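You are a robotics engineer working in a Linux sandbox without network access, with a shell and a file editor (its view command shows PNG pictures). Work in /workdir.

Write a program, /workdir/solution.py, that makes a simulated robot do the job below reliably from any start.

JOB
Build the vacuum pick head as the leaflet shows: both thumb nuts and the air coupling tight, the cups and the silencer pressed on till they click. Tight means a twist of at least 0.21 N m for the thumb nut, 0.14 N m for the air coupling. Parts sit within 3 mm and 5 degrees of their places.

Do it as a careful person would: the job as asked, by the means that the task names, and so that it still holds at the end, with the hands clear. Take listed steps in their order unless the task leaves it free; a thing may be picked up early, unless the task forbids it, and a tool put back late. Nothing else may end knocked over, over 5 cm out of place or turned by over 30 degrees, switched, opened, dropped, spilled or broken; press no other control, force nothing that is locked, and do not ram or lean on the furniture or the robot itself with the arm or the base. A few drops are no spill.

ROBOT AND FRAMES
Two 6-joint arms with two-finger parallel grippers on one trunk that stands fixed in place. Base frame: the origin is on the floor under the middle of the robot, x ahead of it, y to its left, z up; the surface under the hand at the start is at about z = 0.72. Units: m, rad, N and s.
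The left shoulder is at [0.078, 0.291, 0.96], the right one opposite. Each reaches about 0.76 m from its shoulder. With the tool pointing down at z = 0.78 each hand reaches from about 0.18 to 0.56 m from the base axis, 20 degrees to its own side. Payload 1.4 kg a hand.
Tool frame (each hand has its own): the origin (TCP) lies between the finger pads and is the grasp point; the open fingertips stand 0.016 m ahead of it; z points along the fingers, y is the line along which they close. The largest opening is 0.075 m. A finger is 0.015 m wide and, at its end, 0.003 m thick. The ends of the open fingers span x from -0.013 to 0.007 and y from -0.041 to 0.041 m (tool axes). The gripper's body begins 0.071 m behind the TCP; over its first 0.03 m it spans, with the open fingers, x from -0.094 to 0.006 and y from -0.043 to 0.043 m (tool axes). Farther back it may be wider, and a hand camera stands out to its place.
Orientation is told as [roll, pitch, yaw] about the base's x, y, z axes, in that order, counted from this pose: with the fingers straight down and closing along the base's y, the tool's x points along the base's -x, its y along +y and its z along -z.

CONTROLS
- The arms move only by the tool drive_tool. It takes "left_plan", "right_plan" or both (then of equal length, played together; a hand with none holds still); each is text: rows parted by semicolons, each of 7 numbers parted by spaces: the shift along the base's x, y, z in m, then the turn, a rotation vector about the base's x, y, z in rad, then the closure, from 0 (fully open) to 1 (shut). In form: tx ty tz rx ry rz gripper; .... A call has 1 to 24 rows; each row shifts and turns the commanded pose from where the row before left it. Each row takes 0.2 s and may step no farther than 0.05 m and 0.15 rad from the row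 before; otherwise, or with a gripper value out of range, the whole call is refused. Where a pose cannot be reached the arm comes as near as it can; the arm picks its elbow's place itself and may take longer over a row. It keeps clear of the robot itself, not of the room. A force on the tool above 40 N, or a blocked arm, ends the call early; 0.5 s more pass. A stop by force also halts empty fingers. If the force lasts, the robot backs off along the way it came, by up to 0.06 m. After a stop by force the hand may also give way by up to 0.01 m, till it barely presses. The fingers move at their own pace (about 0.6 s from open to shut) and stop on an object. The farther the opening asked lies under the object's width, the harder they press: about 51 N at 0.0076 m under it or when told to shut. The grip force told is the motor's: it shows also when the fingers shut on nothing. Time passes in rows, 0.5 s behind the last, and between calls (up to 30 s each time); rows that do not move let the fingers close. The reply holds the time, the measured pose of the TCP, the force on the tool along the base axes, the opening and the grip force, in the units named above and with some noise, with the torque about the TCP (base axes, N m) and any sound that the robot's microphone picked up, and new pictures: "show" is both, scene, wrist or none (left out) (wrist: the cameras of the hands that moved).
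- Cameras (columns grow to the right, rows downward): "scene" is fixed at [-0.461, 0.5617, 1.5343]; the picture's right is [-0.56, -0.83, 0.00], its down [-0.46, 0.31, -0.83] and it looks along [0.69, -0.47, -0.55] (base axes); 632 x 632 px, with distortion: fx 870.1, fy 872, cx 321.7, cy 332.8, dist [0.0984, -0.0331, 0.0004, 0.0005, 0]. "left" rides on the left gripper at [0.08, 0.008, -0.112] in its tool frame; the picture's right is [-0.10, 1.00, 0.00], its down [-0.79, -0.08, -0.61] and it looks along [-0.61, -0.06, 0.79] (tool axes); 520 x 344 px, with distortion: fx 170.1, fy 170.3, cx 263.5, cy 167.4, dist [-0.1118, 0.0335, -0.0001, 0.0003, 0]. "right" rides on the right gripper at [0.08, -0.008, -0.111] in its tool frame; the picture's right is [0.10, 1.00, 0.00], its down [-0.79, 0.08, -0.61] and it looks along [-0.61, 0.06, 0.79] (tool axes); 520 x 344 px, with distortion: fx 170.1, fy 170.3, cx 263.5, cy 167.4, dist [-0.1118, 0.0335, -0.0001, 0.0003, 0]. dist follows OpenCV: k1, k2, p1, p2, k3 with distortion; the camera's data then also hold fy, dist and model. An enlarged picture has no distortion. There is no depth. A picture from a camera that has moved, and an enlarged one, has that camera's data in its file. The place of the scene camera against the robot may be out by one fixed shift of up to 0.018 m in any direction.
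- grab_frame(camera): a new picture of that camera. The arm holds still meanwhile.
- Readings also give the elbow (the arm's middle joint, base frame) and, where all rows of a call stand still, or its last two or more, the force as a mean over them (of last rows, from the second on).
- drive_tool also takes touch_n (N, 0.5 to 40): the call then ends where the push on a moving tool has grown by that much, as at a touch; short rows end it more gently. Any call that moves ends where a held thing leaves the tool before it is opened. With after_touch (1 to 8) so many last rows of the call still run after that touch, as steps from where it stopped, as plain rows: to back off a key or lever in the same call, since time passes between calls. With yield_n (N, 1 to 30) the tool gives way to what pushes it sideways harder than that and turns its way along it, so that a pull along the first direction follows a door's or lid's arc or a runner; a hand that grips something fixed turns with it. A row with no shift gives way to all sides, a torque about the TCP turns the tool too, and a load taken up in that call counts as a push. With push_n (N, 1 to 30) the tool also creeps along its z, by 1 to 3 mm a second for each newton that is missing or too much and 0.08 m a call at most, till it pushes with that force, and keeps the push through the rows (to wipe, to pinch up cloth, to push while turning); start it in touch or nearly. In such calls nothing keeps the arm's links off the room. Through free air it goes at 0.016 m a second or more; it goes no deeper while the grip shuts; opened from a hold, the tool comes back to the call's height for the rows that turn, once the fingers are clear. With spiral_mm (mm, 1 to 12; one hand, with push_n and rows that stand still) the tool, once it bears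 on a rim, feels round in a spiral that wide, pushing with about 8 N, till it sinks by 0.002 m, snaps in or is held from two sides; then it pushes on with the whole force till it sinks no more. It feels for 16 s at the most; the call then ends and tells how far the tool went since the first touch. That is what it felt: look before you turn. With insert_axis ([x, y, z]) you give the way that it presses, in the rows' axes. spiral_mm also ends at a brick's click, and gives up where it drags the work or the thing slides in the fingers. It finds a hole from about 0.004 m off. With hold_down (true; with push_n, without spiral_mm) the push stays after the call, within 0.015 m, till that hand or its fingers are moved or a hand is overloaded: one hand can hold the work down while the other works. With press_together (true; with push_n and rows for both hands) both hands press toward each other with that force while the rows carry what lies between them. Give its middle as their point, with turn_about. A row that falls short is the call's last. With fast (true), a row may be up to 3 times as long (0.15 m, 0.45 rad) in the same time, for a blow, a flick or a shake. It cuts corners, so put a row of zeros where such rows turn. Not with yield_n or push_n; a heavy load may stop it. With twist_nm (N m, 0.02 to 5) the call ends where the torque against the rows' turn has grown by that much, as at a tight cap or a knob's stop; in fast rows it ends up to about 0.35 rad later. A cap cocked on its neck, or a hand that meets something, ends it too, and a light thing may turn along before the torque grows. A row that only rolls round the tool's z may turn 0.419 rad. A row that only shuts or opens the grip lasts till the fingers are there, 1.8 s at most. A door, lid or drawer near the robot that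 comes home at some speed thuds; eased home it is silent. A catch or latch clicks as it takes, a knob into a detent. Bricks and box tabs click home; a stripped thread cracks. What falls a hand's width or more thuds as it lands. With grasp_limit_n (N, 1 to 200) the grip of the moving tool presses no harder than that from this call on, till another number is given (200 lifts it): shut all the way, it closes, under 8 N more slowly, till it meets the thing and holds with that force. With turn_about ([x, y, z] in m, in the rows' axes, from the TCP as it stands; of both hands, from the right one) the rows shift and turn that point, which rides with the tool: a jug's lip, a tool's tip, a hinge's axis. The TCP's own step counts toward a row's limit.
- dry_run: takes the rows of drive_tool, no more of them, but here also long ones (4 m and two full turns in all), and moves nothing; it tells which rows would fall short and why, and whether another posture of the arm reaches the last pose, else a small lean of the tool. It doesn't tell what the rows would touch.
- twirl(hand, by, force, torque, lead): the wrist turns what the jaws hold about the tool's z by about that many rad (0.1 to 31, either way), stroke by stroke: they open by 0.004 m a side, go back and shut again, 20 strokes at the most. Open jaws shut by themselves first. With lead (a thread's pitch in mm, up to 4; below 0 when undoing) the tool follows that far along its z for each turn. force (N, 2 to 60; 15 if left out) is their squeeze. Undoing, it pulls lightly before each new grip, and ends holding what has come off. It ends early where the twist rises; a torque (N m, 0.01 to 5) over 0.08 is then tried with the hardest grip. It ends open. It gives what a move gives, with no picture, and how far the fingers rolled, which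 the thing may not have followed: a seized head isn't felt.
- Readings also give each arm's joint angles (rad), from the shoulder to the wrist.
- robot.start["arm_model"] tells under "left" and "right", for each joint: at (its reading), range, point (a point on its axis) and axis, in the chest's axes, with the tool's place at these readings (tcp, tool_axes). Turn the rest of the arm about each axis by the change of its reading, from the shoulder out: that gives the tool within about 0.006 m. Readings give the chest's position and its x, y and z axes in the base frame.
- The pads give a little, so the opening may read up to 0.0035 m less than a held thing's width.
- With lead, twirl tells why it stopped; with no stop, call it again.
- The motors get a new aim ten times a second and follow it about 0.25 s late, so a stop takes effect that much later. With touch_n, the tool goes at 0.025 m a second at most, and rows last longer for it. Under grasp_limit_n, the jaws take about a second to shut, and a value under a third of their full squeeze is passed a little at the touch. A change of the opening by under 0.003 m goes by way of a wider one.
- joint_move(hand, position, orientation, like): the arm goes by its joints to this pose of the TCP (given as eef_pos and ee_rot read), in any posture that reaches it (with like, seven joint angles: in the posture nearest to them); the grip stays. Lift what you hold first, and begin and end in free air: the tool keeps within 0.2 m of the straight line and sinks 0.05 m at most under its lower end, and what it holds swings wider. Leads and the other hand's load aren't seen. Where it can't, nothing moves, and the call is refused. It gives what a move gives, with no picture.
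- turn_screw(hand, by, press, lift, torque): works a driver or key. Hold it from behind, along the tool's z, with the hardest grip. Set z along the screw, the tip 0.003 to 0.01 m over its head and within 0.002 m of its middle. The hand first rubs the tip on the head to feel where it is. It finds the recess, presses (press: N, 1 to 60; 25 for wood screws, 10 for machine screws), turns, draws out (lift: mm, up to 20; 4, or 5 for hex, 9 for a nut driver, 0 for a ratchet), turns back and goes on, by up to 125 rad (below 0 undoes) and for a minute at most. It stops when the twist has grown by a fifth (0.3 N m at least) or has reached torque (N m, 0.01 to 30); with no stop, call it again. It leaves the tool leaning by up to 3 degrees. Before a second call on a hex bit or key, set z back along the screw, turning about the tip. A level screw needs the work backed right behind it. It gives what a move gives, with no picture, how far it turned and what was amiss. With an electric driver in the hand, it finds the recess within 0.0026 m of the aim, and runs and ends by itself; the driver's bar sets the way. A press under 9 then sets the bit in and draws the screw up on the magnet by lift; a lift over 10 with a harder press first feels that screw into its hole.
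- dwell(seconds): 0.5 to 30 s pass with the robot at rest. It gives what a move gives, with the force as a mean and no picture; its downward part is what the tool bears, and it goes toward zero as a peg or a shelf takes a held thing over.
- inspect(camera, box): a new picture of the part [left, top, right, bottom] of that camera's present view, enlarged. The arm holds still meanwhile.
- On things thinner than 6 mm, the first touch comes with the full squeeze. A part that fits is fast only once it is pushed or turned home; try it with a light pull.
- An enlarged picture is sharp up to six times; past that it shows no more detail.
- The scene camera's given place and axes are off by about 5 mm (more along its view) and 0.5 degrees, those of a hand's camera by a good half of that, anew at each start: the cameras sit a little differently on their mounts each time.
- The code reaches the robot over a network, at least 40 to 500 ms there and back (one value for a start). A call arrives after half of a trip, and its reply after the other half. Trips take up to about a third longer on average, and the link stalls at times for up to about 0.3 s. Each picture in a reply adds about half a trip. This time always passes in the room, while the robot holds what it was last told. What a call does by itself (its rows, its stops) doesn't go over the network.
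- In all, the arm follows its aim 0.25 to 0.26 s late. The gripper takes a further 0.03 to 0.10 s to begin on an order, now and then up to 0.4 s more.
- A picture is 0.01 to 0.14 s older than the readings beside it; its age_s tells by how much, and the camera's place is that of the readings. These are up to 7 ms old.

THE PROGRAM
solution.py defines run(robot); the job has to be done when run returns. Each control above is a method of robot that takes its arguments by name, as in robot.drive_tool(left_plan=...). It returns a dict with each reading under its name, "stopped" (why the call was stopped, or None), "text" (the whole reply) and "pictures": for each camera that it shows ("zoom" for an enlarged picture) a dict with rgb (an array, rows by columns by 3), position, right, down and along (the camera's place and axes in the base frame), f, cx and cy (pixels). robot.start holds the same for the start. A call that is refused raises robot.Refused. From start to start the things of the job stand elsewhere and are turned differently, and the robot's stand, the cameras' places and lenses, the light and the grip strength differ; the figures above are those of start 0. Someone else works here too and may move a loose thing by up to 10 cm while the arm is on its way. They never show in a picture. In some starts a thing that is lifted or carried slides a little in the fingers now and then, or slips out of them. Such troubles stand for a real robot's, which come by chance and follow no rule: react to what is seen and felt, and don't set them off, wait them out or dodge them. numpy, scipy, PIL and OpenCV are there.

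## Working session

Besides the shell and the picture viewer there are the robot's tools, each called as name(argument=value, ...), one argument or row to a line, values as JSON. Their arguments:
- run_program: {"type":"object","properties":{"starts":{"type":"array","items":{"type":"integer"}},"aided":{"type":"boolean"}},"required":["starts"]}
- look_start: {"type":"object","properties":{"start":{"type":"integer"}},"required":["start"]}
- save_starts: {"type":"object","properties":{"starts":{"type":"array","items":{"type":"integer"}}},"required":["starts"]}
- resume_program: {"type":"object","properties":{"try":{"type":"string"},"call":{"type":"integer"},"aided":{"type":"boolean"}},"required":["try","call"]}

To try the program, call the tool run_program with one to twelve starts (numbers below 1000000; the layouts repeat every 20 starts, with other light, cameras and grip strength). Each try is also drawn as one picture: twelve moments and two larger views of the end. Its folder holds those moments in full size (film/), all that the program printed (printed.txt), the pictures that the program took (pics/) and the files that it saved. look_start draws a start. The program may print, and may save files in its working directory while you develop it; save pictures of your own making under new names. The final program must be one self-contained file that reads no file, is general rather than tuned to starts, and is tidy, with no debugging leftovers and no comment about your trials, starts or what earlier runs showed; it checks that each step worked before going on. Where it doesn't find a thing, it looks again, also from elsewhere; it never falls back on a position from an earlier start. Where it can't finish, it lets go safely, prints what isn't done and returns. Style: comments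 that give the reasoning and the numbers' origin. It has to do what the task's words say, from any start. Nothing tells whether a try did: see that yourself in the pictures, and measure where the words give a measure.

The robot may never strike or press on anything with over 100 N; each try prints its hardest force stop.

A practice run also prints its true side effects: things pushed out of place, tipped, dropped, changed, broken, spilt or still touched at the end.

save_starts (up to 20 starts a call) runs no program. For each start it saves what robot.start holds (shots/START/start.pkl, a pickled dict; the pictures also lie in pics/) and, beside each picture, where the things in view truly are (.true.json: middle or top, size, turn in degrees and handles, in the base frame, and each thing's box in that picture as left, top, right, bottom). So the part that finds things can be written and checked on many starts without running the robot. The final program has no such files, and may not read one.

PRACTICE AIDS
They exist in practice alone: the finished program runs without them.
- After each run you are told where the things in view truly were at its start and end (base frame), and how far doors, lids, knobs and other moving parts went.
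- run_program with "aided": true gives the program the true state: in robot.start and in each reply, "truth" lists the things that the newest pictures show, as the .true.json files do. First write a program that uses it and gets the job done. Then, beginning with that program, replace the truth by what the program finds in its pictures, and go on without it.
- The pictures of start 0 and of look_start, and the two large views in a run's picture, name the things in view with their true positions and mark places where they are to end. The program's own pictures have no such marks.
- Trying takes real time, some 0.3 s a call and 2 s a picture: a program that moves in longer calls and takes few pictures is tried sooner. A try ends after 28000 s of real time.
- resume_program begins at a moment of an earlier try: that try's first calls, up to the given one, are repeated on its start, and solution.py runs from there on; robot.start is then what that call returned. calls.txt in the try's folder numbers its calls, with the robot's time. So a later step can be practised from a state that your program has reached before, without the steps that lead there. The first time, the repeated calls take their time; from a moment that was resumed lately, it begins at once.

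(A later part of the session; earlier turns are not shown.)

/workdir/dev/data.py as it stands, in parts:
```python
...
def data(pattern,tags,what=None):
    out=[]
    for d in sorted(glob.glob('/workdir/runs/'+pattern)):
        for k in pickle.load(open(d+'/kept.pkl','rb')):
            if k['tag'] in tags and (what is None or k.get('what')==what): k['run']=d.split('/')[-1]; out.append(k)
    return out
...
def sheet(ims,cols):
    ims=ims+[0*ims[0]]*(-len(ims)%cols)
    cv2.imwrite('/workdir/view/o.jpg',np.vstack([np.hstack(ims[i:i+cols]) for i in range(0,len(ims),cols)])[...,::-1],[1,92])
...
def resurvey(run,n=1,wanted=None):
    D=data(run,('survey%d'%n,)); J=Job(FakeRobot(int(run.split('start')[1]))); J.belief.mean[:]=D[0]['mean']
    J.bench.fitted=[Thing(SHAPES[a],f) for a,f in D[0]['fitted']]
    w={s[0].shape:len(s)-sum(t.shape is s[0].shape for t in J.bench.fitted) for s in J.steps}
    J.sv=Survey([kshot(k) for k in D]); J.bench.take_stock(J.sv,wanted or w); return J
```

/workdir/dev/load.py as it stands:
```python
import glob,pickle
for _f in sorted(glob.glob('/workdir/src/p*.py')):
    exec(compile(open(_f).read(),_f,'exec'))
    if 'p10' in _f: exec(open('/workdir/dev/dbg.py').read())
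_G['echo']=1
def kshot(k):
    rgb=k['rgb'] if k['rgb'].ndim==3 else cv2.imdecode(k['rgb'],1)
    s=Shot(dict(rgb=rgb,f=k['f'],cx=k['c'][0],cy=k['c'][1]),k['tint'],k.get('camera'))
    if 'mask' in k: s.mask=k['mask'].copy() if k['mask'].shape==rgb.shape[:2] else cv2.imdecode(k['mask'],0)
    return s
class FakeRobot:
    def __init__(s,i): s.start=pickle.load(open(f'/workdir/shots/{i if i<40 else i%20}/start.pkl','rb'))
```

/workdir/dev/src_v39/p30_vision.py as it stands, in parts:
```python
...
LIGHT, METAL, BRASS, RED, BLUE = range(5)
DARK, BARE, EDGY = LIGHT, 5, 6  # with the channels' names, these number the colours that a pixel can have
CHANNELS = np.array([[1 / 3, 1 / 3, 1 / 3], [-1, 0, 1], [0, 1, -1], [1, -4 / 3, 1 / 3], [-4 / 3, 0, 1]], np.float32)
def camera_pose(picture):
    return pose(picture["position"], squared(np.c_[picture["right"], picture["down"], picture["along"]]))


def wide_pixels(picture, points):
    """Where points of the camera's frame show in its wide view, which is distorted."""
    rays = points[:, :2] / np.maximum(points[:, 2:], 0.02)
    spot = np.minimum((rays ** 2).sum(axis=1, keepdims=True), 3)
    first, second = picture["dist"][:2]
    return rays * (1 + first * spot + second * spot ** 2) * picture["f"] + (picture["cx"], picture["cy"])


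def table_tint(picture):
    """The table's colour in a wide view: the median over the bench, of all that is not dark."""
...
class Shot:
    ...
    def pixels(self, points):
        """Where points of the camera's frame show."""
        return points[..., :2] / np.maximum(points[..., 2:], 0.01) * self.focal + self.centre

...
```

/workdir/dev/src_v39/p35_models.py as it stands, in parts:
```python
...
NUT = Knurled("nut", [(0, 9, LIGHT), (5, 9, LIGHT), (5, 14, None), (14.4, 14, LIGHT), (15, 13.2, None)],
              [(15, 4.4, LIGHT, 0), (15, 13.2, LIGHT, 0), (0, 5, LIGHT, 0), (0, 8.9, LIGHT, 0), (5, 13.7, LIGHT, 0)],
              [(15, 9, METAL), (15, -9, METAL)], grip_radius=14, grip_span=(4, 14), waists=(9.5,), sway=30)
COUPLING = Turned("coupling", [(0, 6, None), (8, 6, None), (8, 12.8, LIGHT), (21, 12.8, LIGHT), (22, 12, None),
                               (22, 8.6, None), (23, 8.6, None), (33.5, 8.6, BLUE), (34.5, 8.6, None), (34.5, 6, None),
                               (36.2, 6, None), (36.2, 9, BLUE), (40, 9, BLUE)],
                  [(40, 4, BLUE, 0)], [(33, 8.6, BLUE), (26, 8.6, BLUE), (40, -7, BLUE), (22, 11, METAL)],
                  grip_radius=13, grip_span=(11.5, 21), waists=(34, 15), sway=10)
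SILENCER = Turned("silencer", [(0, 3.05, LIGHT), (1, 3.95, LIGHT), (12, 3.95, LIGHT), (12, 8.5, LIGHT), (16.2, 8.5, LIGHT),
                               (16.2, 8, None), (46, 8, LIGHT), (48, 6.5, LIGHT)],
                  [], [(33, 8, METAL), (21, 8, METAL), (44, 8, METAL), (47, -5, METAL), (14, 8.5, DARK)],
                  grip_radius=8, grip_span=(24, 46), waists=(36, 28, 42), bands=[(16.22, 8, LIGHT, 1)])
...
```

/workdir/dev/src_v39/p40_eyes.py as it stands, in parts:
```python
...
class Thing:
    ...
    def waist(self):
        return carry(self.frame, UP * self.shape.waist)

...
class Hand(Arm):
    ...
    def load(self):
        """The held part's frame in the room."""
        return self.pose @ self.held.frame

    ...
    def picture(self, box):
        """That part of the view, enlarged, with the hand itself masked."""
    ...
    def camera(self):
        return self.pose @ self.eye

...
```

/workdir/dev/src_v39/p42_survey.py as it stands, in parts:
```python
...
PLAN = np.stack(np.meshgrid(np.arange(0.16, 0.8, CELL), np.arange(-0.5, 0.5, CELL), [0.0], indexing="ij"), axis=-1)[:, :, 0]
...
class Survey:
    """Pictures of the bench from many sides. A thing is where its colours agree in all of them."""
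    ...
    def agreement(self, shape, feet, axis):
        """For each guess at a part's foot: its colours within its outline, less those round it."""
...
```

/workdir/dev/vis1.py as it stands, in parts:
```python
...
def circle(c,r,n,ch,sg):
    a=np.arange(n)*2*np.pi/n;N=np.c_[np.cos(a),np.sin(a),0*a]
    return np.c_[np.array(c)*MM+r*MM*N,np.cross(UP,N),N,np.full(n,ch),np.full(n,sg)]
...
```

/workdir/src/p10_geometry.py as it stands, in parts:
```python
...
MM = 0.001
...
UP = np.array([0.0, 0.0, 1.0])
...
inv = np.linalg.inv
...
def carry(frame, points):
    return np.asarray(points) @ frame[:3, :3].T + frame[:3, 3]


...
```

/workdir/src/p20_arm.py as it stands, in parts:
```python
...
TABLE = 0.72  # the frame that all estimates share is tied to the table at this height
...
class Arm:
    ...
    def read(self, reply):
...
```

View /workdir/runs/043_start71/film.png

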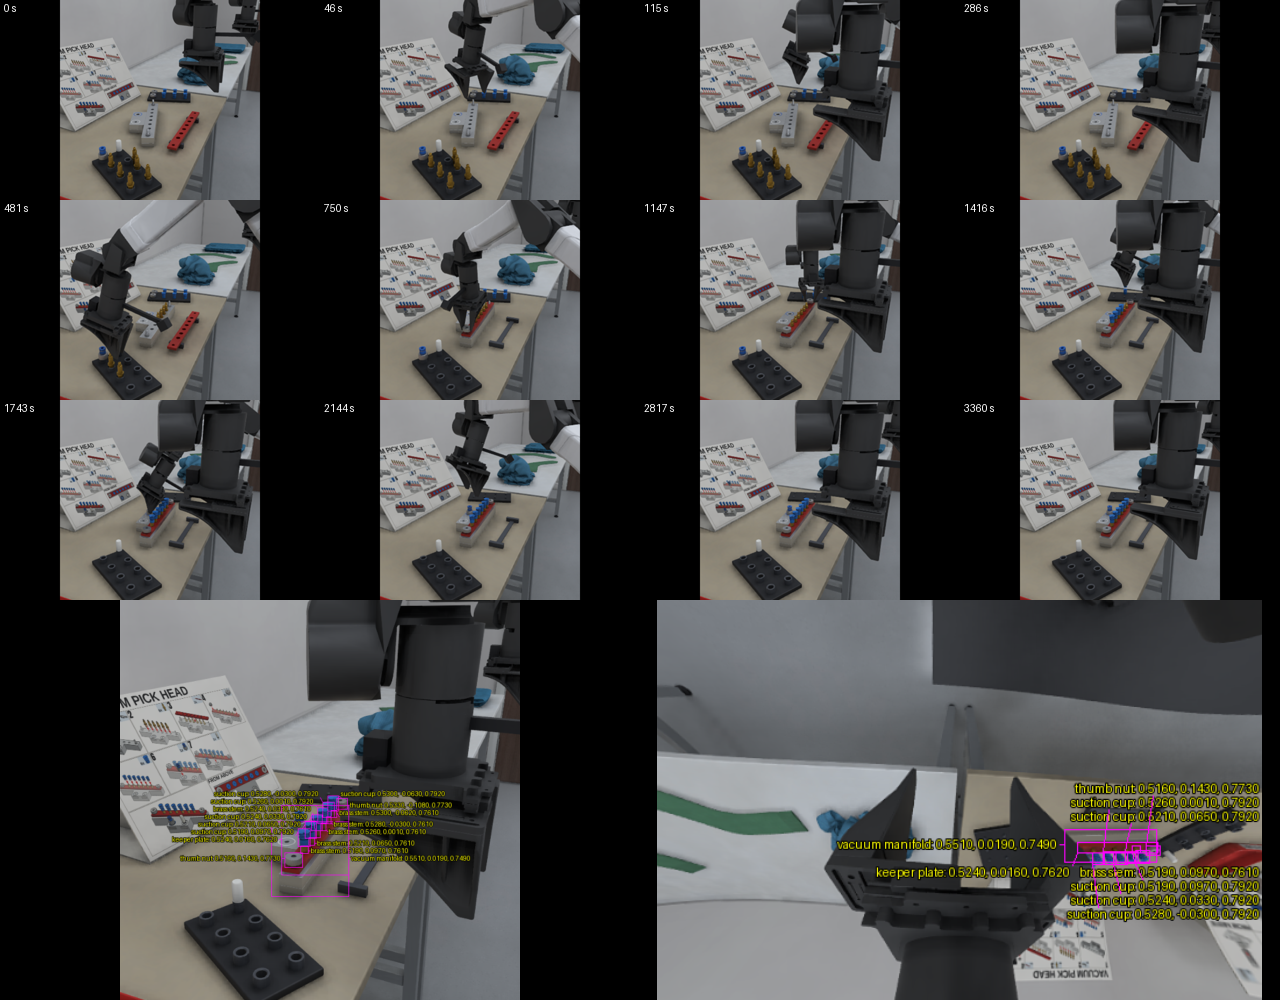

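```bash
cd /workdir && cat src/p42* dev/data.py; grep -n "stock" runs/043_start71/trace.txt runs/042_start51/trace.txt | cut -c1-200
```

```text
# ---------------------------------------------------------------- finding things in views from many sides

CELL = 2 * MM
PLAN = np.stack(np.meshgrid(np.arange(0.16, 0.8, CELL), np.arange(-0.5, 0.5, CELL), [0.0], indexing="ij"), axis=-1)[:, :, 0]
TRAY_TOP = TABLE + 12 * MM
TRAY_SIZE = np.array([100, 50]) * MM  # half sizes


def ramp(value, zero, one):
    return np.clip((value - zero) / (one - zero), 0, 1)


def colours_of(shot):
    """How much each pixel has of each colour. The limits lie midway between the table's and the parts'."""
    hue = shot.channels / np.maximum(shot.channels[LIGHT], 0.15)
    beige = ramp(np.maximum(np.abs(hue[METAL]), np.abs(hue[BRASS])), 0.1, 0.05)
    light = shot.channels[LIGHT]
    if beige.mean() > 0.1:  # the camera sets its exposure anew for each picture
        light = light / np.median(light[beige > 0])
    brass, red, blue = ramp(hue[BRASS], 0.2, 0.45), ramp(hue[RED], 0.4, 0.8), ramp(hue[METAL], 0.5, 0.95)
    metal = ramp(hue[METAL], 0.04, 0.11) * (1 - blue) * ramp(light, 0.5, 0.7)
    dark = ramp(light, 0.6, 0.45) * (1 - brass) * (1 - red) * (1 - blue)
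    slope = np.hypot(*np.gradient(cv2.GaussianBlur(light, (0, 0), 1)))
    return np.float32([dark, metal, brass, red, blue, beige * ramp(light, 0.45, 0.6), ramp(slope, 0.02, 0.04)])


class Survey:
    """Pictures of the bench from many sides. A thing is where its colours agree in all of them."""

    def __init__(self, shots):
        self.shots = shots
        self.colours = [colours_of(shot) for shot in shots]

    def sample(self, index, colour, points):
        """That colour at points of the room in one picture, and whether they are in view there."""
        shot = self.shots[index]
        pixels = shot.pixels(carry(inv(shot.camera), points)).astype(np.float32)
        seen = cv2.remap(1 - shot.mask, pixels, None, cv2.INTER_NEAREST)
        return cv2.remap(self.colours[index][colour], pixels, None, cv2.INTER_LINEAR) * seen, seen

    def summed(self, colour, points):
        """The sums of both over all pictures."""
        return np.sum([self.sample(i, colour, points) for i in range(len(self.shots))], axis=0)

    def from_above(self, colour, height):
        """For each cell of the plan, the share of the views in which it has that colour at that height."""
        values, seen = self.summed(colour, PLAN + np.multiply.outer(height, UP))
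        return values / np.maximum(seen, 2)

    def plates(self, colour, height, half_size, count):
        """The frames of so many level rectangles of that colour, with their scores (up to 1)."""
        image = self.from_above(colour, height).astype(np.float32)
        half = int(norm(half_size) / CELL) + 6
        x, y = np.mgrid[-half:half + 1, -half:half + 1] * CELL
        scores, yaws = [], np.arange(0, 180, 2) * DEG
        for yaw in yaws:
            along, across = x * math.cos(yaw) + y * math.sin(yaw), y * math.cos(yaw) - x * math.sin(yaw)
            outside = np.maximum(np.abs(along) - half_size[0], np.abs(across) - half_size[1])
            inner, outer = (outside < 0) & (outside > -12 * MM), (outside > 0) & (outside < 10 * MM)
            scores.append(cv2.filter2D(image, -1, np.float32(inner / inner.sum() - outer / outer.sum())))
        best, scores = np.argmax(scores, axis=0), np.max(scores, axis=0)
        found = []
        for _ in range(count):
            cell = np.unravel_index(scores.argmax(), scores.shape)
            found.append((scores[cell], flat_pose(*PLAN[cell][:2], height, yaws[best[cell]])))
            scores[norm(PLAN - PLAN[cell], axis=2) < 1.5 * half_size[0]] = 0
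        return found

    def hide(self, points):
        """Marks the hull of these points as explained in all pictures."""
        for shot in self.shots:
            shot.hide(points, 2)

    def hide_walls(self, frame, corners, low, high):
        """The same for the rim of a plate (mm), and for those of its sides that face the camera."""
        for shot in self.shots:
            eye = (inv(frame) @ shot.camera)[:2, 3] / MM
            for a, b in zip(corners, np.roll(corners, -1, axis=0)):
                heights = high, low if np.linalg.det([eye - a, b - a]) > 0 else high - 1
                shot.hide(carry(frame, np.array([(*end, z) for end in (a, b) for z in heights]) * MM), 5)

    def agreement(self, shape, feet, axis):
        """For each guess at a part's foot: its colours within its outline, less those round it."""
        main = shape.paint[0][2]
        heights = [z for z, _, colour in shape.paint if colour == main]
        inside = [(z, r, angle, colour) for z, r, colour in shape.paint for angle in (-0.8, 0, 0.8)]
        around = [(z, np.interp(z * MM, shape.heights, shape.radii) / MM + 4, angle, main)
                  for z in set(heights) for angle in (-1.57, 1.57)]
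        around += [(z, r, angle, main) for angle in (-0.4, 0, 0.4) for z, r in (
            (shape.length / MM + 3, -shape.radii[-2:].max() / MM - 3), (min(heights) - 7, shape.radius / MM + 3))]
        z, r, angle, colours = np.array(inside + around).T
        weights = np.r_[np.full(len(inside), 1 / len(inside)), np.full(len(around), -1 / len(around))]
        spots = np.c_[z, r * np.cos(angle), r * np.sin(angle)] * MM
        total, views = np.zeros(len(feet)), np.zeros(len(feet))
        for i, shot in enumerate(self.shots):
            pixels = shot.pixels(carry(inv(shot.camera), feet + axis * shape.waist))
            shown = np.flatnonzero(((pixels > 0) & (pixels < shot.mask.shape[::-1])).all(axis=1))
            if not len(shown):
                continue
            side = unit(np.cross(axis, shot.camera[:3, 3] - feet[shown]))
            points = feet[shown, None] + spots[:, :1] * axis + spots[:, 1:] @ np.stack([np.cross(side, axis), side], axis=1)
            score, seen = 0, 0
            for colour in set(colours):
                these = colours == colour
                values, in_view = self.sample(i, int(colour), points[:, these])
                score += values @ weights[these]
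                seen += in_view @ np.maximum(weights[these], 0)
            total[shown] += np.where(seen > 0.6, score / np.maximum(seen, 0.6), 0)
            views[shown] += seen > 0.6
        return total / np.maximum(views + 0.3, min(2.5, len(self.shots)))

    def guesses(self, shape, floor, table):
        """The best feet and axes for a part, standing or lying, wherever its main colour shows."""
        middle, main = shape.paint[0][0] * MM, shape.paint[0][2]
        found = []
        for height, axes in ((middle, [UP]), (shape.radius, [toward(yaw * DEG) for yaw in range(0, 360, 15)])):
            image = self.from_above(main, floor + height)
            blob = cv2.blur(image, (5, 5)) - cv2.blur(image, (21, 21))
            cells = (blob > 0.12) & (cv2.dilate(image, np.ones((5, 5))) > 0.55) & table
            if not cells.any():
                continue
            spots = (PLAN[cells] + UP * (floor[cells, None] + height))[:30000]
            scores = np.array([self.agreement(shape, spots - axis * middle, axis) for axis in axes])
            best, scores = scores.argmax(axis=0), scores.max(axis=0)
            while scores.max() > 0.3:
                i = scores.argmax()
                found.append((shape, spots[i] - axes[best[i]] * middle, axes[best[i]]))
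                scores[norm(spots - spots[i], axis=1) < 12 * MM] = 0
        return found

    def parts(self, wanted, floor, table):
        """The frames of the wanted parts (shape: count). Each find explains its pixels before the next."""
        wanted = dict(wanted)
        guesses = [guess for shape in wanted if wanted[shape] for guess in self.guesses(shape, floor, table)]
        found = []
        while guesses:
            scores = [self.agreement(shape, foot[None], axis)[0] for shape, foot, axis in guesses]
            if max(scores) < 0.35:
                break
            shape, foot, axis = guesses.pop(int(np.argmax(scores)))
            found.append(Thing(shape, axis_pose(foot, axis)))
            found[-1].score = max(scores)  #DBG
            self.hide(carry(found[-1].frame, shape.hull))
            wanted[shape] -= 1
            guesses = [guess for guess in guesses if wanted[guess[0]]]
        return found
exec(open('/workdir/dev/load.py').read())
SHAPES={s.name:s for s in (STEM,CUP,NUT,COUPLING,SILENCER,KEEPER,STUD)}
def data(pattern,tags,what=None):
    out=[]
    for d in sorted(glob.glob('/workdir/runs/'+pattern)):
        for k in pickle.load(open(d+'/kept.pkl','rb')):
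            if k['tag'] in tags and (what is None or k.get('what')==what): k['run']=d.split('/')[-1]; out.append(k)
    return out
def draw(shot,fits,text='',size=260,pad=25):
    px=np.vstack([f.pixels for f in fits]); lo=px.min(0)-pad; hi=px.max(0)+pad; s=size/(hi-lo).max(); c=(lo+hi)/2
    M=np.array([[s,0,size/2-s*c[0]],[0,s,size/2-s*c[1]]]); im=cv2.warpAffine(shot.rgb,M,(size,size),flags=cv2.INTER_CUBIC)
    for f in fits:
        for q,g in zip(f.pixels,f.good): cv2.circle(im,tuple(int(round(x*8)) for x in M@np.r_[q,1]),6,(0,255,0) if g else (255,0,255),-1,cv2.LINE_AA,3)
    cv2.putText(im,text,(3,14),0,.45,(255,255,0),1); return im
def sheet(ims,cols):
    ims=ims+[0*ims[0]]*(-len(ims)%cols)
    cv2.imwrite('/workdir/view/o.jpg',np.vstack([np.hstack(ims[i:i+cols]) for i in range(0,len(ims),cols)])[...,::-1],[1,92])
def krefit(k,shape,reaches=(10,6,4,3,2,2),shot=None,start=None):
    shot=shot or kshot(k)
    deck=-1 if k['tag']!='seat' else {'silencer':13,'coupling':9,'nut':1,'cup':-13,'stem':21,'keeper':-3}[shape.name]*MM
    model=lambda frame: unmasked(shot,frame,above(shape.edges(inv(frame)[:3,3]),deck),shot.mask)
    return shot,Fit(shot,k['guess'],k['prior'],model,reaches,k['frame'] if start is None else start)
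def restore(k):
    J=Job(FakeRobot(int(k['run'].split('start')[1]))); B=J.bench
    def th(t):
        if not t: return None
        x=Thing(SHAPES[t[0]],t[1]); x.doubt=t[2]; return x
    J.belief.mean[:]=k['mean']; J.belief.cov[:]=k['cov']; B.loose=[th(t) for t in k['loose']]; B.fitted=[th(t) for t in k['fitted']]; B.trays=k['trays']; B.keeper_rest=k['rest']; B.walls=k['walls']; B.inland=k['inland']
    for h,(e,q,held) in zip(J.hands,k['hands']): h.eye,h.joints,h.held=e,q,th(held)
    J.hand=J.hands[k['hand']]
    for p,i in zip(J.places,k['places']): p.thing=None if i is None else B.fitted[i]
    return J
def resurvey(run,n=1,wanted=None):
    D=data(run,('survey%d'%n,)); J=Job(FakeRobot(int(run.split('start')[1]))); J.belief.mean[:]=D[0]['mean']
    J.bench.fitted=[Thing(SHAPES[a],f) for a,f in D[0]['fitted']]
    w={s[0].shape:len(s)-sum(t.shape is s[0].shape for t in J.bench.fitted) for s in J.steps}
    J.sv=Survey([kshot(k) for k in D]); J.bench.take_stock(J.sv,wanted or w); return J
runs/043_start71/trace.txt:35:[131 299s] stock stem:6 keeper:1 nut:2 cup:6 coupling:1 silencer:0 least 0.61 lying []
runs/043_start71/trace.txt:544:[1225 2144s] stock stem:0 keeper:0 nut:0 cup:0 coupling:0 silencer:0 least 1.00 lying []
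runs/043_start71/trace.txt:572:[1325 2462s] stock stem:0 keeper:0 nut:0 cup:0 coupling:0 silencer:0 least 1.00 lying []
runs/043_start71/trace.txt:600:[1428 2796s] stock stem:0 keeper:0 nut:0 cup:0 coupling:0 silencer:0 least 1.00 lying []
runs/043_start71/trace.txt:623:[1514 3056s] stock stem:0 keeper:0 nut:0 cup:0 coupling:0 silencer:0 least 1.00 lying []
runs/043_start71/trace.txt:649:[1610 3342s] stock stem:0 keeper:0 nut:0 cup:0 coupling:0 silencer:0 least 1.00 lying []
runs/042_start51/trace.txt:15:[86 108s] stock stem:6 keeper:1 nut:2 cup:6 coupling:1 silencer:1 least 0.56 lying []
```

```bash
cd /workdir && cat dev/load.py | head -40; sed -n 1,75p src/p30*; cat > dev/n27.py <<'E'
exec(open('/workdir/dev/data.py').read())
run=sys.argv[1]; n=int(sys.argv[2]); p=np.array([float(sys.argv[3]),float(sys.argv[4]),0.732])
J=resurvey(run,n); sv=Survey([kshot(k) for k in data(run,('survey%d'%n,))])
print([(t.shape.name,t.waist.round(3),round(getattr(t,'score',1),2)) for t in J.bench.loose if t.shape in (SILENCER,COUPLING,NUT)])
ims=[]
for s,c in zip(sv.shots,sv.colours):
    q=s.pixels(carry(inv(s.camera),p+UP*.03))
    if not ((q>0)&(q<s.mask.shape[::-1])).all(): continue
    M=np.array([[2,0,100-2*q[0]],[0,2,100-2*q[1]]])
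    a=cv2.warpAffine(s.rgb,M,(200,200)); b=cv2.warpAffine(np.uint8(255*np.dstack([c[DARK],c[METAL],c[BARE]])),M,(200,200))
    hue=s.channels/np.maximum(s.channels[LIGHT],.15); x,y=q.astype(int)
    print(hue[:,y-2:y+3,x-2:x+3].mean((1,2)).round(3),s.channels[LIGHT,y,x],s.rgb[y,x])
    ims.append(np.vstack([a,b]))
sheet(ims,len(ims))
g=(np.mgrid[-20:21:2,-20:21:2,0:1].reshape(3,-1).T*MM+p); sc=sv.agreement(SILENCER,g,UP); print(sc.max(),g[sc.argmax()])
E
python3 dev/n27.py 043_start71 1 0.558 0.252
```

```text
import glob,pickle
for _f in sorted(glob.glob('/workdir/src/p*.py')):
    exec(compile(open(_f).read(),_f,'exec'))
    if 'p10' in _f: exec(open('/workdir/dev/dbg.py').read())
_G['echo']=1
def kshot(k):
    rgb=k['rgb'] if k['rgb'].ndim==3 else cv2.imdecode(k['rgb'],1)
    s=Shot(dict(rgb=rgb,f=k['f'],cx=k['c'][0],cy=k['c'][1]),k['tint'],k.get('camera'))
    if 'mask' in k: s.mask=k['mask'].copy() if k['mask'].shape==rgb.shape[:2] else cv2.imdecode(k['mask'],0)
    return s
class FakeRobot:
    def __init__(s,i): s.start=pickle.load(open(f'/workdir/shots/{i if i<40 else i%20}/start.pkl','rb'))
# ---------------------------------------------------------------- pictures and edge fitting

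# Colours are divided by the table's, which takes out the light and the camera's cast. Each
# channel below is then zero on the table and high on one kind of thing.
LIGHT, METAL, BRASS, RED, BLUE = range(5)
DARK, BARE, EDGY = LIGHT, 5, 6  # with the channels' names, these number the colours that a pixel can have
CHANNELS = np.array([[1 / 3, 1 / 3, 1 / 3], [-1, 0, 1], [0, 1, -1], [1, -4 / 3, 1 / 3], [-4 / 3, 0, 1]], np.float32)


def camera_pose(picture):
    return pose(picture["position"], squared(np.c_[picture["right"], picture["down"], picture["along"]]))


def wide_pixels(picture, points):
    """Where points of the camera's frame show in its wide view, which is distorted."""
    rays = points[:, :2] / np.maximum(points[:, 2:], 0.02)
    spot = np.minimum((rays ** 2).sum(axis=1, keepdims=True), 3)
    first, second = picture["dist"][:2]
    return rays * (1 + first * spot + second * spot ** 2) * picture["f"] + (picture["cx"], picture["cy"])


def table_tint(picture):
    """The table's colour in a wide view: the median over the bench, of all that is not dark."""
    points = np.mgrid[0.2:0.6:0.01, -0.5:0.5:0.01, TABLE:TABLE + 1].reshape(3, -1).T
    pixels = wide_pixels(picture, carry(inv(camera_pose(picture)), points)).astype(int)
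    columns, rows = pixels[((pixels >= 0) & (pixels < picture["rgb"].shape[1::-1])).all(axis=1)].T
    colours = picture["rgb"][rows, columns] + 1.0
    light = colours.mean(axis=1, keepdims=True)
    bright = light[:, 0] > 0.6 * np.percentile(light, 75)
    return np.median((colours / light)[bright], axis=0) * np.median(light[bright])


class Shot:
    """An enlarged picture. Its mask and its obstacles hide the things that are looked for."""

    def __init__(self, picture, tint, camera):
        self.rgb, self.camera = picture["rgb"], camera
        self.focal, self.centre = picture["f"], np.array([picture["cx"], picture["cy"]])
        self.tint = tint  #DBG
        image = self.rgb.astype(np.float32) / np.float32(tint)
        self.channels = np.moveaxis(cv2.GaussianBlur(image, (0, 0), 0.7) @ CHANNELS.T, 2, 0)
        self.mask = np.zeros(self.rgb.shape[:2], np.uint8)
        self.obstacles = []

    def pixels(self, points):
        """Where points of the camera's frame show."""
        return points[..., :2] / np.maximum(points[..., 2:], 0.01) * self.focal + self.centre

    def cover(self, mask, points, margin=3):
        """Marks the convex hull of points of the camera's frame."""
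        points = points[points[:, 2] > 0.02]
        if len(points) > 2:
            hull = cv2.convexHull(self.pixels(points).round().astype(np.int32))
            cv2.fillConvexPoly(mask, hull, 1)
            cv2.polylines(mask, [hull], True, 1, 2 * margin)

    def hide(self, points, margin=3):
        """Masks the convex hull of points of the room."""
        self.cover(self.mask, carry(inv(self.camera), points), margin)

    def sample(self, channel, pixels):
        """A channel's values at pixels; not a number outside the picture."""
        channel = np.broadcast_to(channel, pixels.shape[:-1])
        return map_coordinates(self.channels, [channel, pixels[..., 1], pixels[..., 0]], order=1, cval=np.nan)


def edge_points(points, tangents, outward, channel, rise):
    """Rows that describe edges: rise is 1 where the channel rises outward, -1 where it falls, else 0."""
    count = len(points)
    return np.c_[points, np.broadcast_to(tangents, (count, 3)), np.broadcast_to(outward, (count, 3)),
                 np.broadcast_to(channel, count), np.broadcast_to(rise, count)]


NO_EDGES = np.zeros((0, 11))
Traceback (most recent call last):
  File "/workdir/dev/n27.py", line 2, in <module>
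    run=sys.argv[1]; n=int(sys.argv[2]); p=np.array([float(sys.argv[3]),float(sys.argv[4]),0.732])
        ^^^
NameError: name 'sys' is not defined. Did you forget to import 'sys'?
```

```bash
cd /workdir && sed -i '1i import sys' dev/n27.py && python3 dev/n27.py 043_start71 1 0.558 0.252
```

```text
[0 0s] keeper [0.54, 0.76]
[('nut', array([ 0.68, -0.28,  0.74]), np.float64(0.84)), ('nut', array([ 0.66, -0.23,  0.74]), np.float64(0.82)), ('coupling', array([0.59, 0.29, 0.77]), np.float64(0.61)), ('silencer', array([ 0.58, -0.08,  0.76]), np.float64(0.58))]
[ 1.    0.01 -0.   -0.01 -0.32] 0.39018747 [41 42 40]
[ 1.    0.06 -0.04 -0.01 -0.26] 1.6424222 [187 193 192]
[ 1.    0.07 -0.04 -0.02 -0.25] 1.1275216 [127 132 131]
[ 1.    0.12 -0.07 -0.03 -0.2 ] 0.27609578 [25 27 28]
0.36820377506315705 [0.56 0.24 0.73]
```

View /workdir/view/o.jpg

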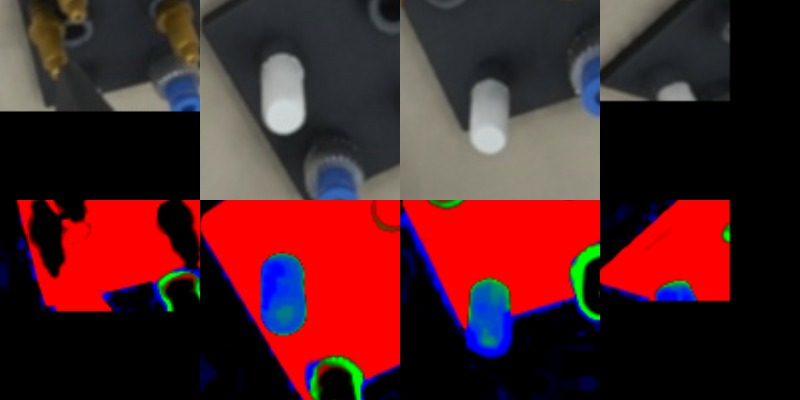

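```bash
cd /workdir && cat > dev/n28.py <<'E'
import sys
exec(open('/workdir/dev/data.py').read())
for d in sorted(glob.glob('/workdir/runs/04[23]_start*')):
    D=data(d.split('/')[-1],('survey1',)); out=[]
    for side in (1,-1):
        hs=[]
        for k in D:
            s=kshot(k)
            if np.sign(s.camera[1,3]+0*side)!=side and False: continue
            key=tuple(k['tint'].round(2)); 
            hue=s.channels/np.maximum(s.channels[LIGHT],.15)
            # table pixels: project the table plan
            pts=PLAN[::3,::3].reshape(-1,3)+UP*TABLE; pts=pts[(pts[:,0]>.22)&(pts[:,0]<.62)&(np.abs(pts[:,1])<.42)]
            q=s.pixels(carry(inv(s.camera),pts)).astype(int); q=q[((q>=0)&(q<s.mask.shape[::-1])).all(1)]
            h=hue[:,q[:,1],q[:,0]].T; l=s.channels[LIGHT][q[:,1],q[:,0]]
            hs.append((key,h[l>.6*np.percentile(l,75)]))
        break
    for key in sorted(set(k for k,_ in hs)):
        h=np.vstack([h for k,h in hs if k==key]); out.append('%s M%.3f B%.3f'%(np.round(key).astype(int),np.median(h[:,METAL]),np.median(h[:,BRASS])))
    print(d[-2:],' | '.join(out))
E
python3 dev/n28.py; ls runs/043_start71/pics | head -5
```

```text
40 [143 137 119] M0.005 B-0.005 | [174 162 140] M0.001 B0.000
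41 [158 143 125] M0.003 B-0.002 | [169 152 131] M-0.002 B0.002
42 [157 141 122] M-0.005 B0.005 | [191 174 151] M-0.002 B0.001
43 [152 137 117] M-0.003 B0.005 | [155 132 112] M-0.008 B0.003
46 [153 139 121] M-0.003 B0.003 | [163 150 126] M-0.009 B0.006
47 [146 135 118] M-0.004 B0.001 | [156 143 125] M-0.009 B0.005
49 [174 171 158] M-0.006 B0.004 | [180 167 147] M-0.006 B0.003
50 [147 136 119] M-0.016 B0.015 | [193 175 148] M-0.007 B0.006
51 [158 141 118] M-0.005 B0.005 | [161 144 125] M-0.047 B0.037
52 [151 145 131] M-0.011 B0.007 | [169 163 143] M-0.011 B0.008
54 [139 124 102] M-0.002 B0.008 | [147 129 106] M-0.014 B0.012
58 [147 138 121] M-0.014 B0.013 | [166 151 128] M-0.002 B0.001
60 [129 118 103] M0.008 B-0.006 | [169 143 122] M0.003 B-0.002
61 [157 149 124] M0.006 B-0.006 | [162 147 119] M0.007 B-0.006
62 [138 129 112] M0.010 B-0.005 | [143 137 119] M0.000 B0.000
63 [145 127 102] M0.005 B-0.002 | [162 152 127] M-0.008 B0.006
64 [169 155 132] M0.001 B0.002 | [172 157 132] M0.005 B-0.006
65 [149 139 114] M0.001 B-0.002 | [165 147 119] M0.001 B0.000
66 [164 137 106] M-0.002 B0.002 | [173 158 133] M-0.002 B0.002
67 [181 160 140] M-0.004 B0.002 | [200 181 160] M-0.003 B0.002
68 [161 149 129] M-0.005 B0.007 | [186 163 135] M-0.002 B0.002
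69 [148 136 116] M-0.009 B0.008 | [164 145 123] M-0.006 B0.004
70 [145 131 108] M-0.023 B0.021 | [163 151 126] M-0.012 B0.012
71 [107 106 101] M-0.054 B0.039 | [116 117 112] M-0.098 B0.061
000_left.json
000_left.png
000_right.json
000_right.png
000_scene.json
```

```bash
cd /workdir && cat > dev/n29.py <<'E'
import sys,json
exec(open('/workdir/dev/data.py').read())
def wide(d,side):
    j=json.load(open(d+'/pics/000_%s.json'%side)); j['rgb']=cv2.imread(d+'/pics/000_%s.png'%side)[...,::-1].copy(); return j
ims=[]
for s in (71,70,60):
    for side in ('left','right'):
        p=wide('/workdir/runs/043_start%d'%s,side)
        points = np.mgrid[0.2:0.6:0.02, -0.5:0.5:0.02, TABLE:TABLE + 1].reshape(3, -1).T
        px = wide_pixels(p, carry(inv(camera_pose(p)), points)).astype(int)
        im=p['rgb'].copy()
        for q,w in zip(px,points): cv2.circle(im,tuple(map(int,q)),0,(0,255,0) if w[0]>.35 else (255,0,0),-1)
        ims.append(im)
sheet(ims,2)
E
python3 dev/n29.py
```

```text
(no output)
```

View /workdir/view/o.jpg

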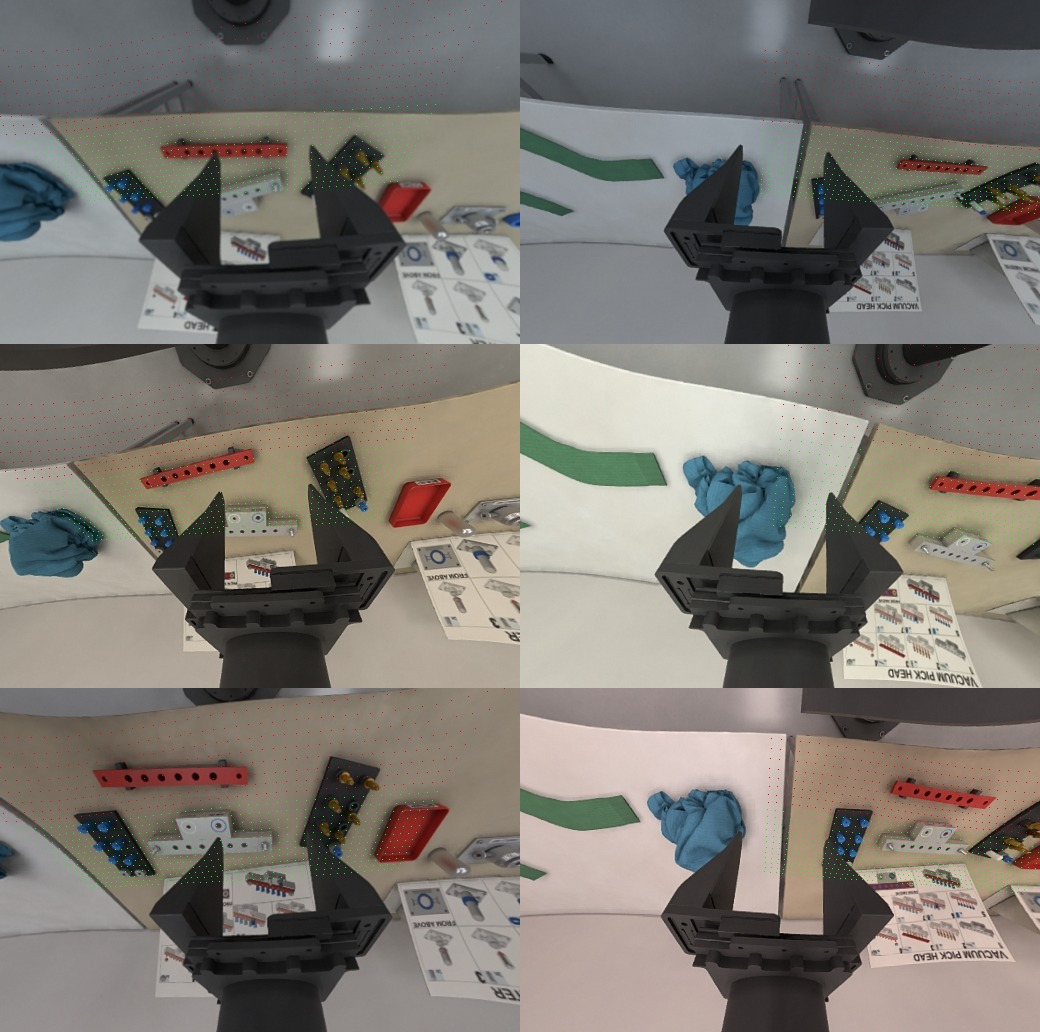

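```bash
cd /workdir && cat > dev/n30.py <<'E'
import sys,json,os
exec(open('/workdir/dev/data.py').read())
def wide(d,side):
    j=json.load(open(d+'/pics/000_%s.json'%side)); j['rgb']=cv2.imread(d+'/pics/000_%s.png'%side)[...,::-1].copy(); return j
def tint2(picture):
    points = np.mgrid[0.36:0.58:0.005, -0.35:0.35:0.005, TABLE:TABLE + 1].reshape(3, -1).T
    pixels = wide_pixels(picture, carry(inv(camera_pose(picture)), points)).astype(int)
    columns, rows = pixels[((pixels >= 0) & (pixels < picture["rgb"].shape[1::-1])).all(axis=1)].T
    colours = picture["rgb"][rows, columns] + 1.0
    light = colours.mean(axis=1, keepdims=True)
    bright = light[:, 0] > 0.6 * np.percentile(light, 75)
    return np.median((colours / light)[bright], axis=0) * np.median(light[bright])
def tint3(picture):
    points = np.mgrid[0.36:0.58:0.005, -0.35:0.35:0.005, TABLE:TABLE + 1].reshape(3, -1).T
    pixels = wide_pixels(picture, carry(inv(camera_pose(picture)), points)).astype(int)
    columns, rows = pixels[((pixels >= 0) & (pixels < picture["rgb"].shape[1::-1])).all(axis=1)].T
    colours = picture["rgb"][rows, columns] + 1.0
    light = colours.mean(axis=1, keepdims=True)
    chosen = light[:, 0] > 0.6 * np.percentile(light, 75)
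    hues=colours/light
    warm=hues[:,0]-hues[:,2]
    chosen&=np.abs(warm-np.percentile(warm[chosen],65))<0.05
    return np.median(hues[chosen], axis=0) * np.median(light[chosen])
R=[]
for d in sorted(glob.glob('/workdir/runs/04[23]_start*')+glob.glob('/workdir/runs/037_start*')):
    D=data(d.split('/')[-1],('survey1',)); out=[]
    for side in ('left','right'):
        p=wide(d,side); t0=table_tint(p); cs=[]
        for k in D:
            if np.abs(k['tint']-t0).max()>.5: continue
            s=kshot(k); pts=PLAN[::3,::3].reshape(-1,3)+UP*TABLE; pts=pts[(pts[:,0]>.36)&(pts[:,0]<.58)&(np.abs(pts[:,1])<.35)]
            q=s.pixels(carry(inv(s.camera),pts)).astype(int); q=q[((q>=0)&(q<s.mask.shape[::-1])).all(1)]
            c=cv2.blur(s.rgb,(3,3))[q[:,1],q[:,0]]+1.; l=c.mean(1,keepdims=True)
            if len(l)>50: cs.append((c/l)[l[:,0]>.6*np.percentile(l,75)])
        if not cs: continue
        cs=np.vstack(cs); ref=np.median(cs,0)
        for _ in range(4): ref=np.median(cs[np.abs(cs-ref).max(1)<.03],0)
        row=[]
        for f in (table_tint,tint2,tint3):
            t=f(p); h=CHANNELS@(ref/t); row+=[h[METAL]/h[0],t.mean()/t0.mean()]
        R.append(row)
        if np.abs(row[::2]).max()>.012: print(d[-2:],side,np.round(row,3).tolist())
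R=np.array(R); print(len(R),R.mean(0).round(3).tolist(),R.std(0).round(3).tolist(),np.abs(R).max(0).round(3).tolist())
E
python3 dev/n30.py
```

```text
20 left [-0.007, 1.0, -0.025, 1.007, -0.0, 0.961]
20 right [-0.012, 1.0, -0.011, 0.976, 0.005, 0.937]
24 left [0.002, 1.0, 0.006, 0.972, 0.013, 0.954]
24 right [0.004, 1.0, 0.007, 0.998, 0.013, 0.988]
25 left [-0.012, 1.0, -0.019, 1.035, -0.004, 0.993]
26 right [-0.012, 1.0, -0.008, 1.013, -0.003, 1.014]
35 right [-0.019, 1.0, 0.002, 0.985, 0.007, 0.974]
37 right [-0.016, 1.0, -0.013, 1.016, -0.002, 0.994]
40 left [0.001, 1.0, -0.013, 1.005, 0.008, 0.983]
40 right [-0.007, 1.0, -0.055, 1.026, 0.001, 0.986]
42 left [-0.01, 1.0, -0.013, 0.999, 0.001, 0.991]
46 right [-0.02, 1.0, -0.001, 0.973, 0.005, 0.976]
47 left [-0.019, 1.0, 0.001, 0.941, 0.006, 0.94]
50 right [-0.023, 1.0, 0.005, 1.034, 0.004, 1.042]
51 left [-0.014, 1.0, -0.006, 1.034, -0.002, 1.033]
51 right [-0.054, 1.0, 0.008, 1.059, 0.009, 1.068]
52 left [-0.015, 1.0, 0.006, 0.999, 0.006, 1.006]
52 right [-0.015, 1.0, 0.007, 0.993, 0.008, 1.017]
54 left [-0.015, 1.0, -0.002, 0.99, 0.003, 0.992]
58 right [-0.018, 1.0, -0.002, 1.028, 0.003, 1.026]
60 right [-0.005, 1.0, -0.039, 1.015, 0.003, 0.983]
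61 right [0.0, 1.0, 0.011, 0.994, 0.014, 1.006]
64 left [0.004, 1.0, 0.009, 0.989, 0.012, 0.985]
69 right [-0.014, 1.0, 0.005, 1.018, 0.007, 1.021]
70 left [-0.025, 1.0, 0.002, 1.038, 0.005, 1.042]
70 right [-0.018, 1.0, 0.002, 1.018, 0.002, 1.027]
71 left [-0.109, 1.0, 0.011, 1.039, 0.011, 1.045]
71 right [-0.061, 1.0, 0.016, 1.039, 0.019, 1.052]
68 [-0.011, 1.0, -0.002, 1.006, 0.005, 1.001] [0.016, 0.0, 0.011, 0.025, 0.005, 0.029] [0.109, 1.0, 0.055, 1.061, 0.019, 1.068]
```

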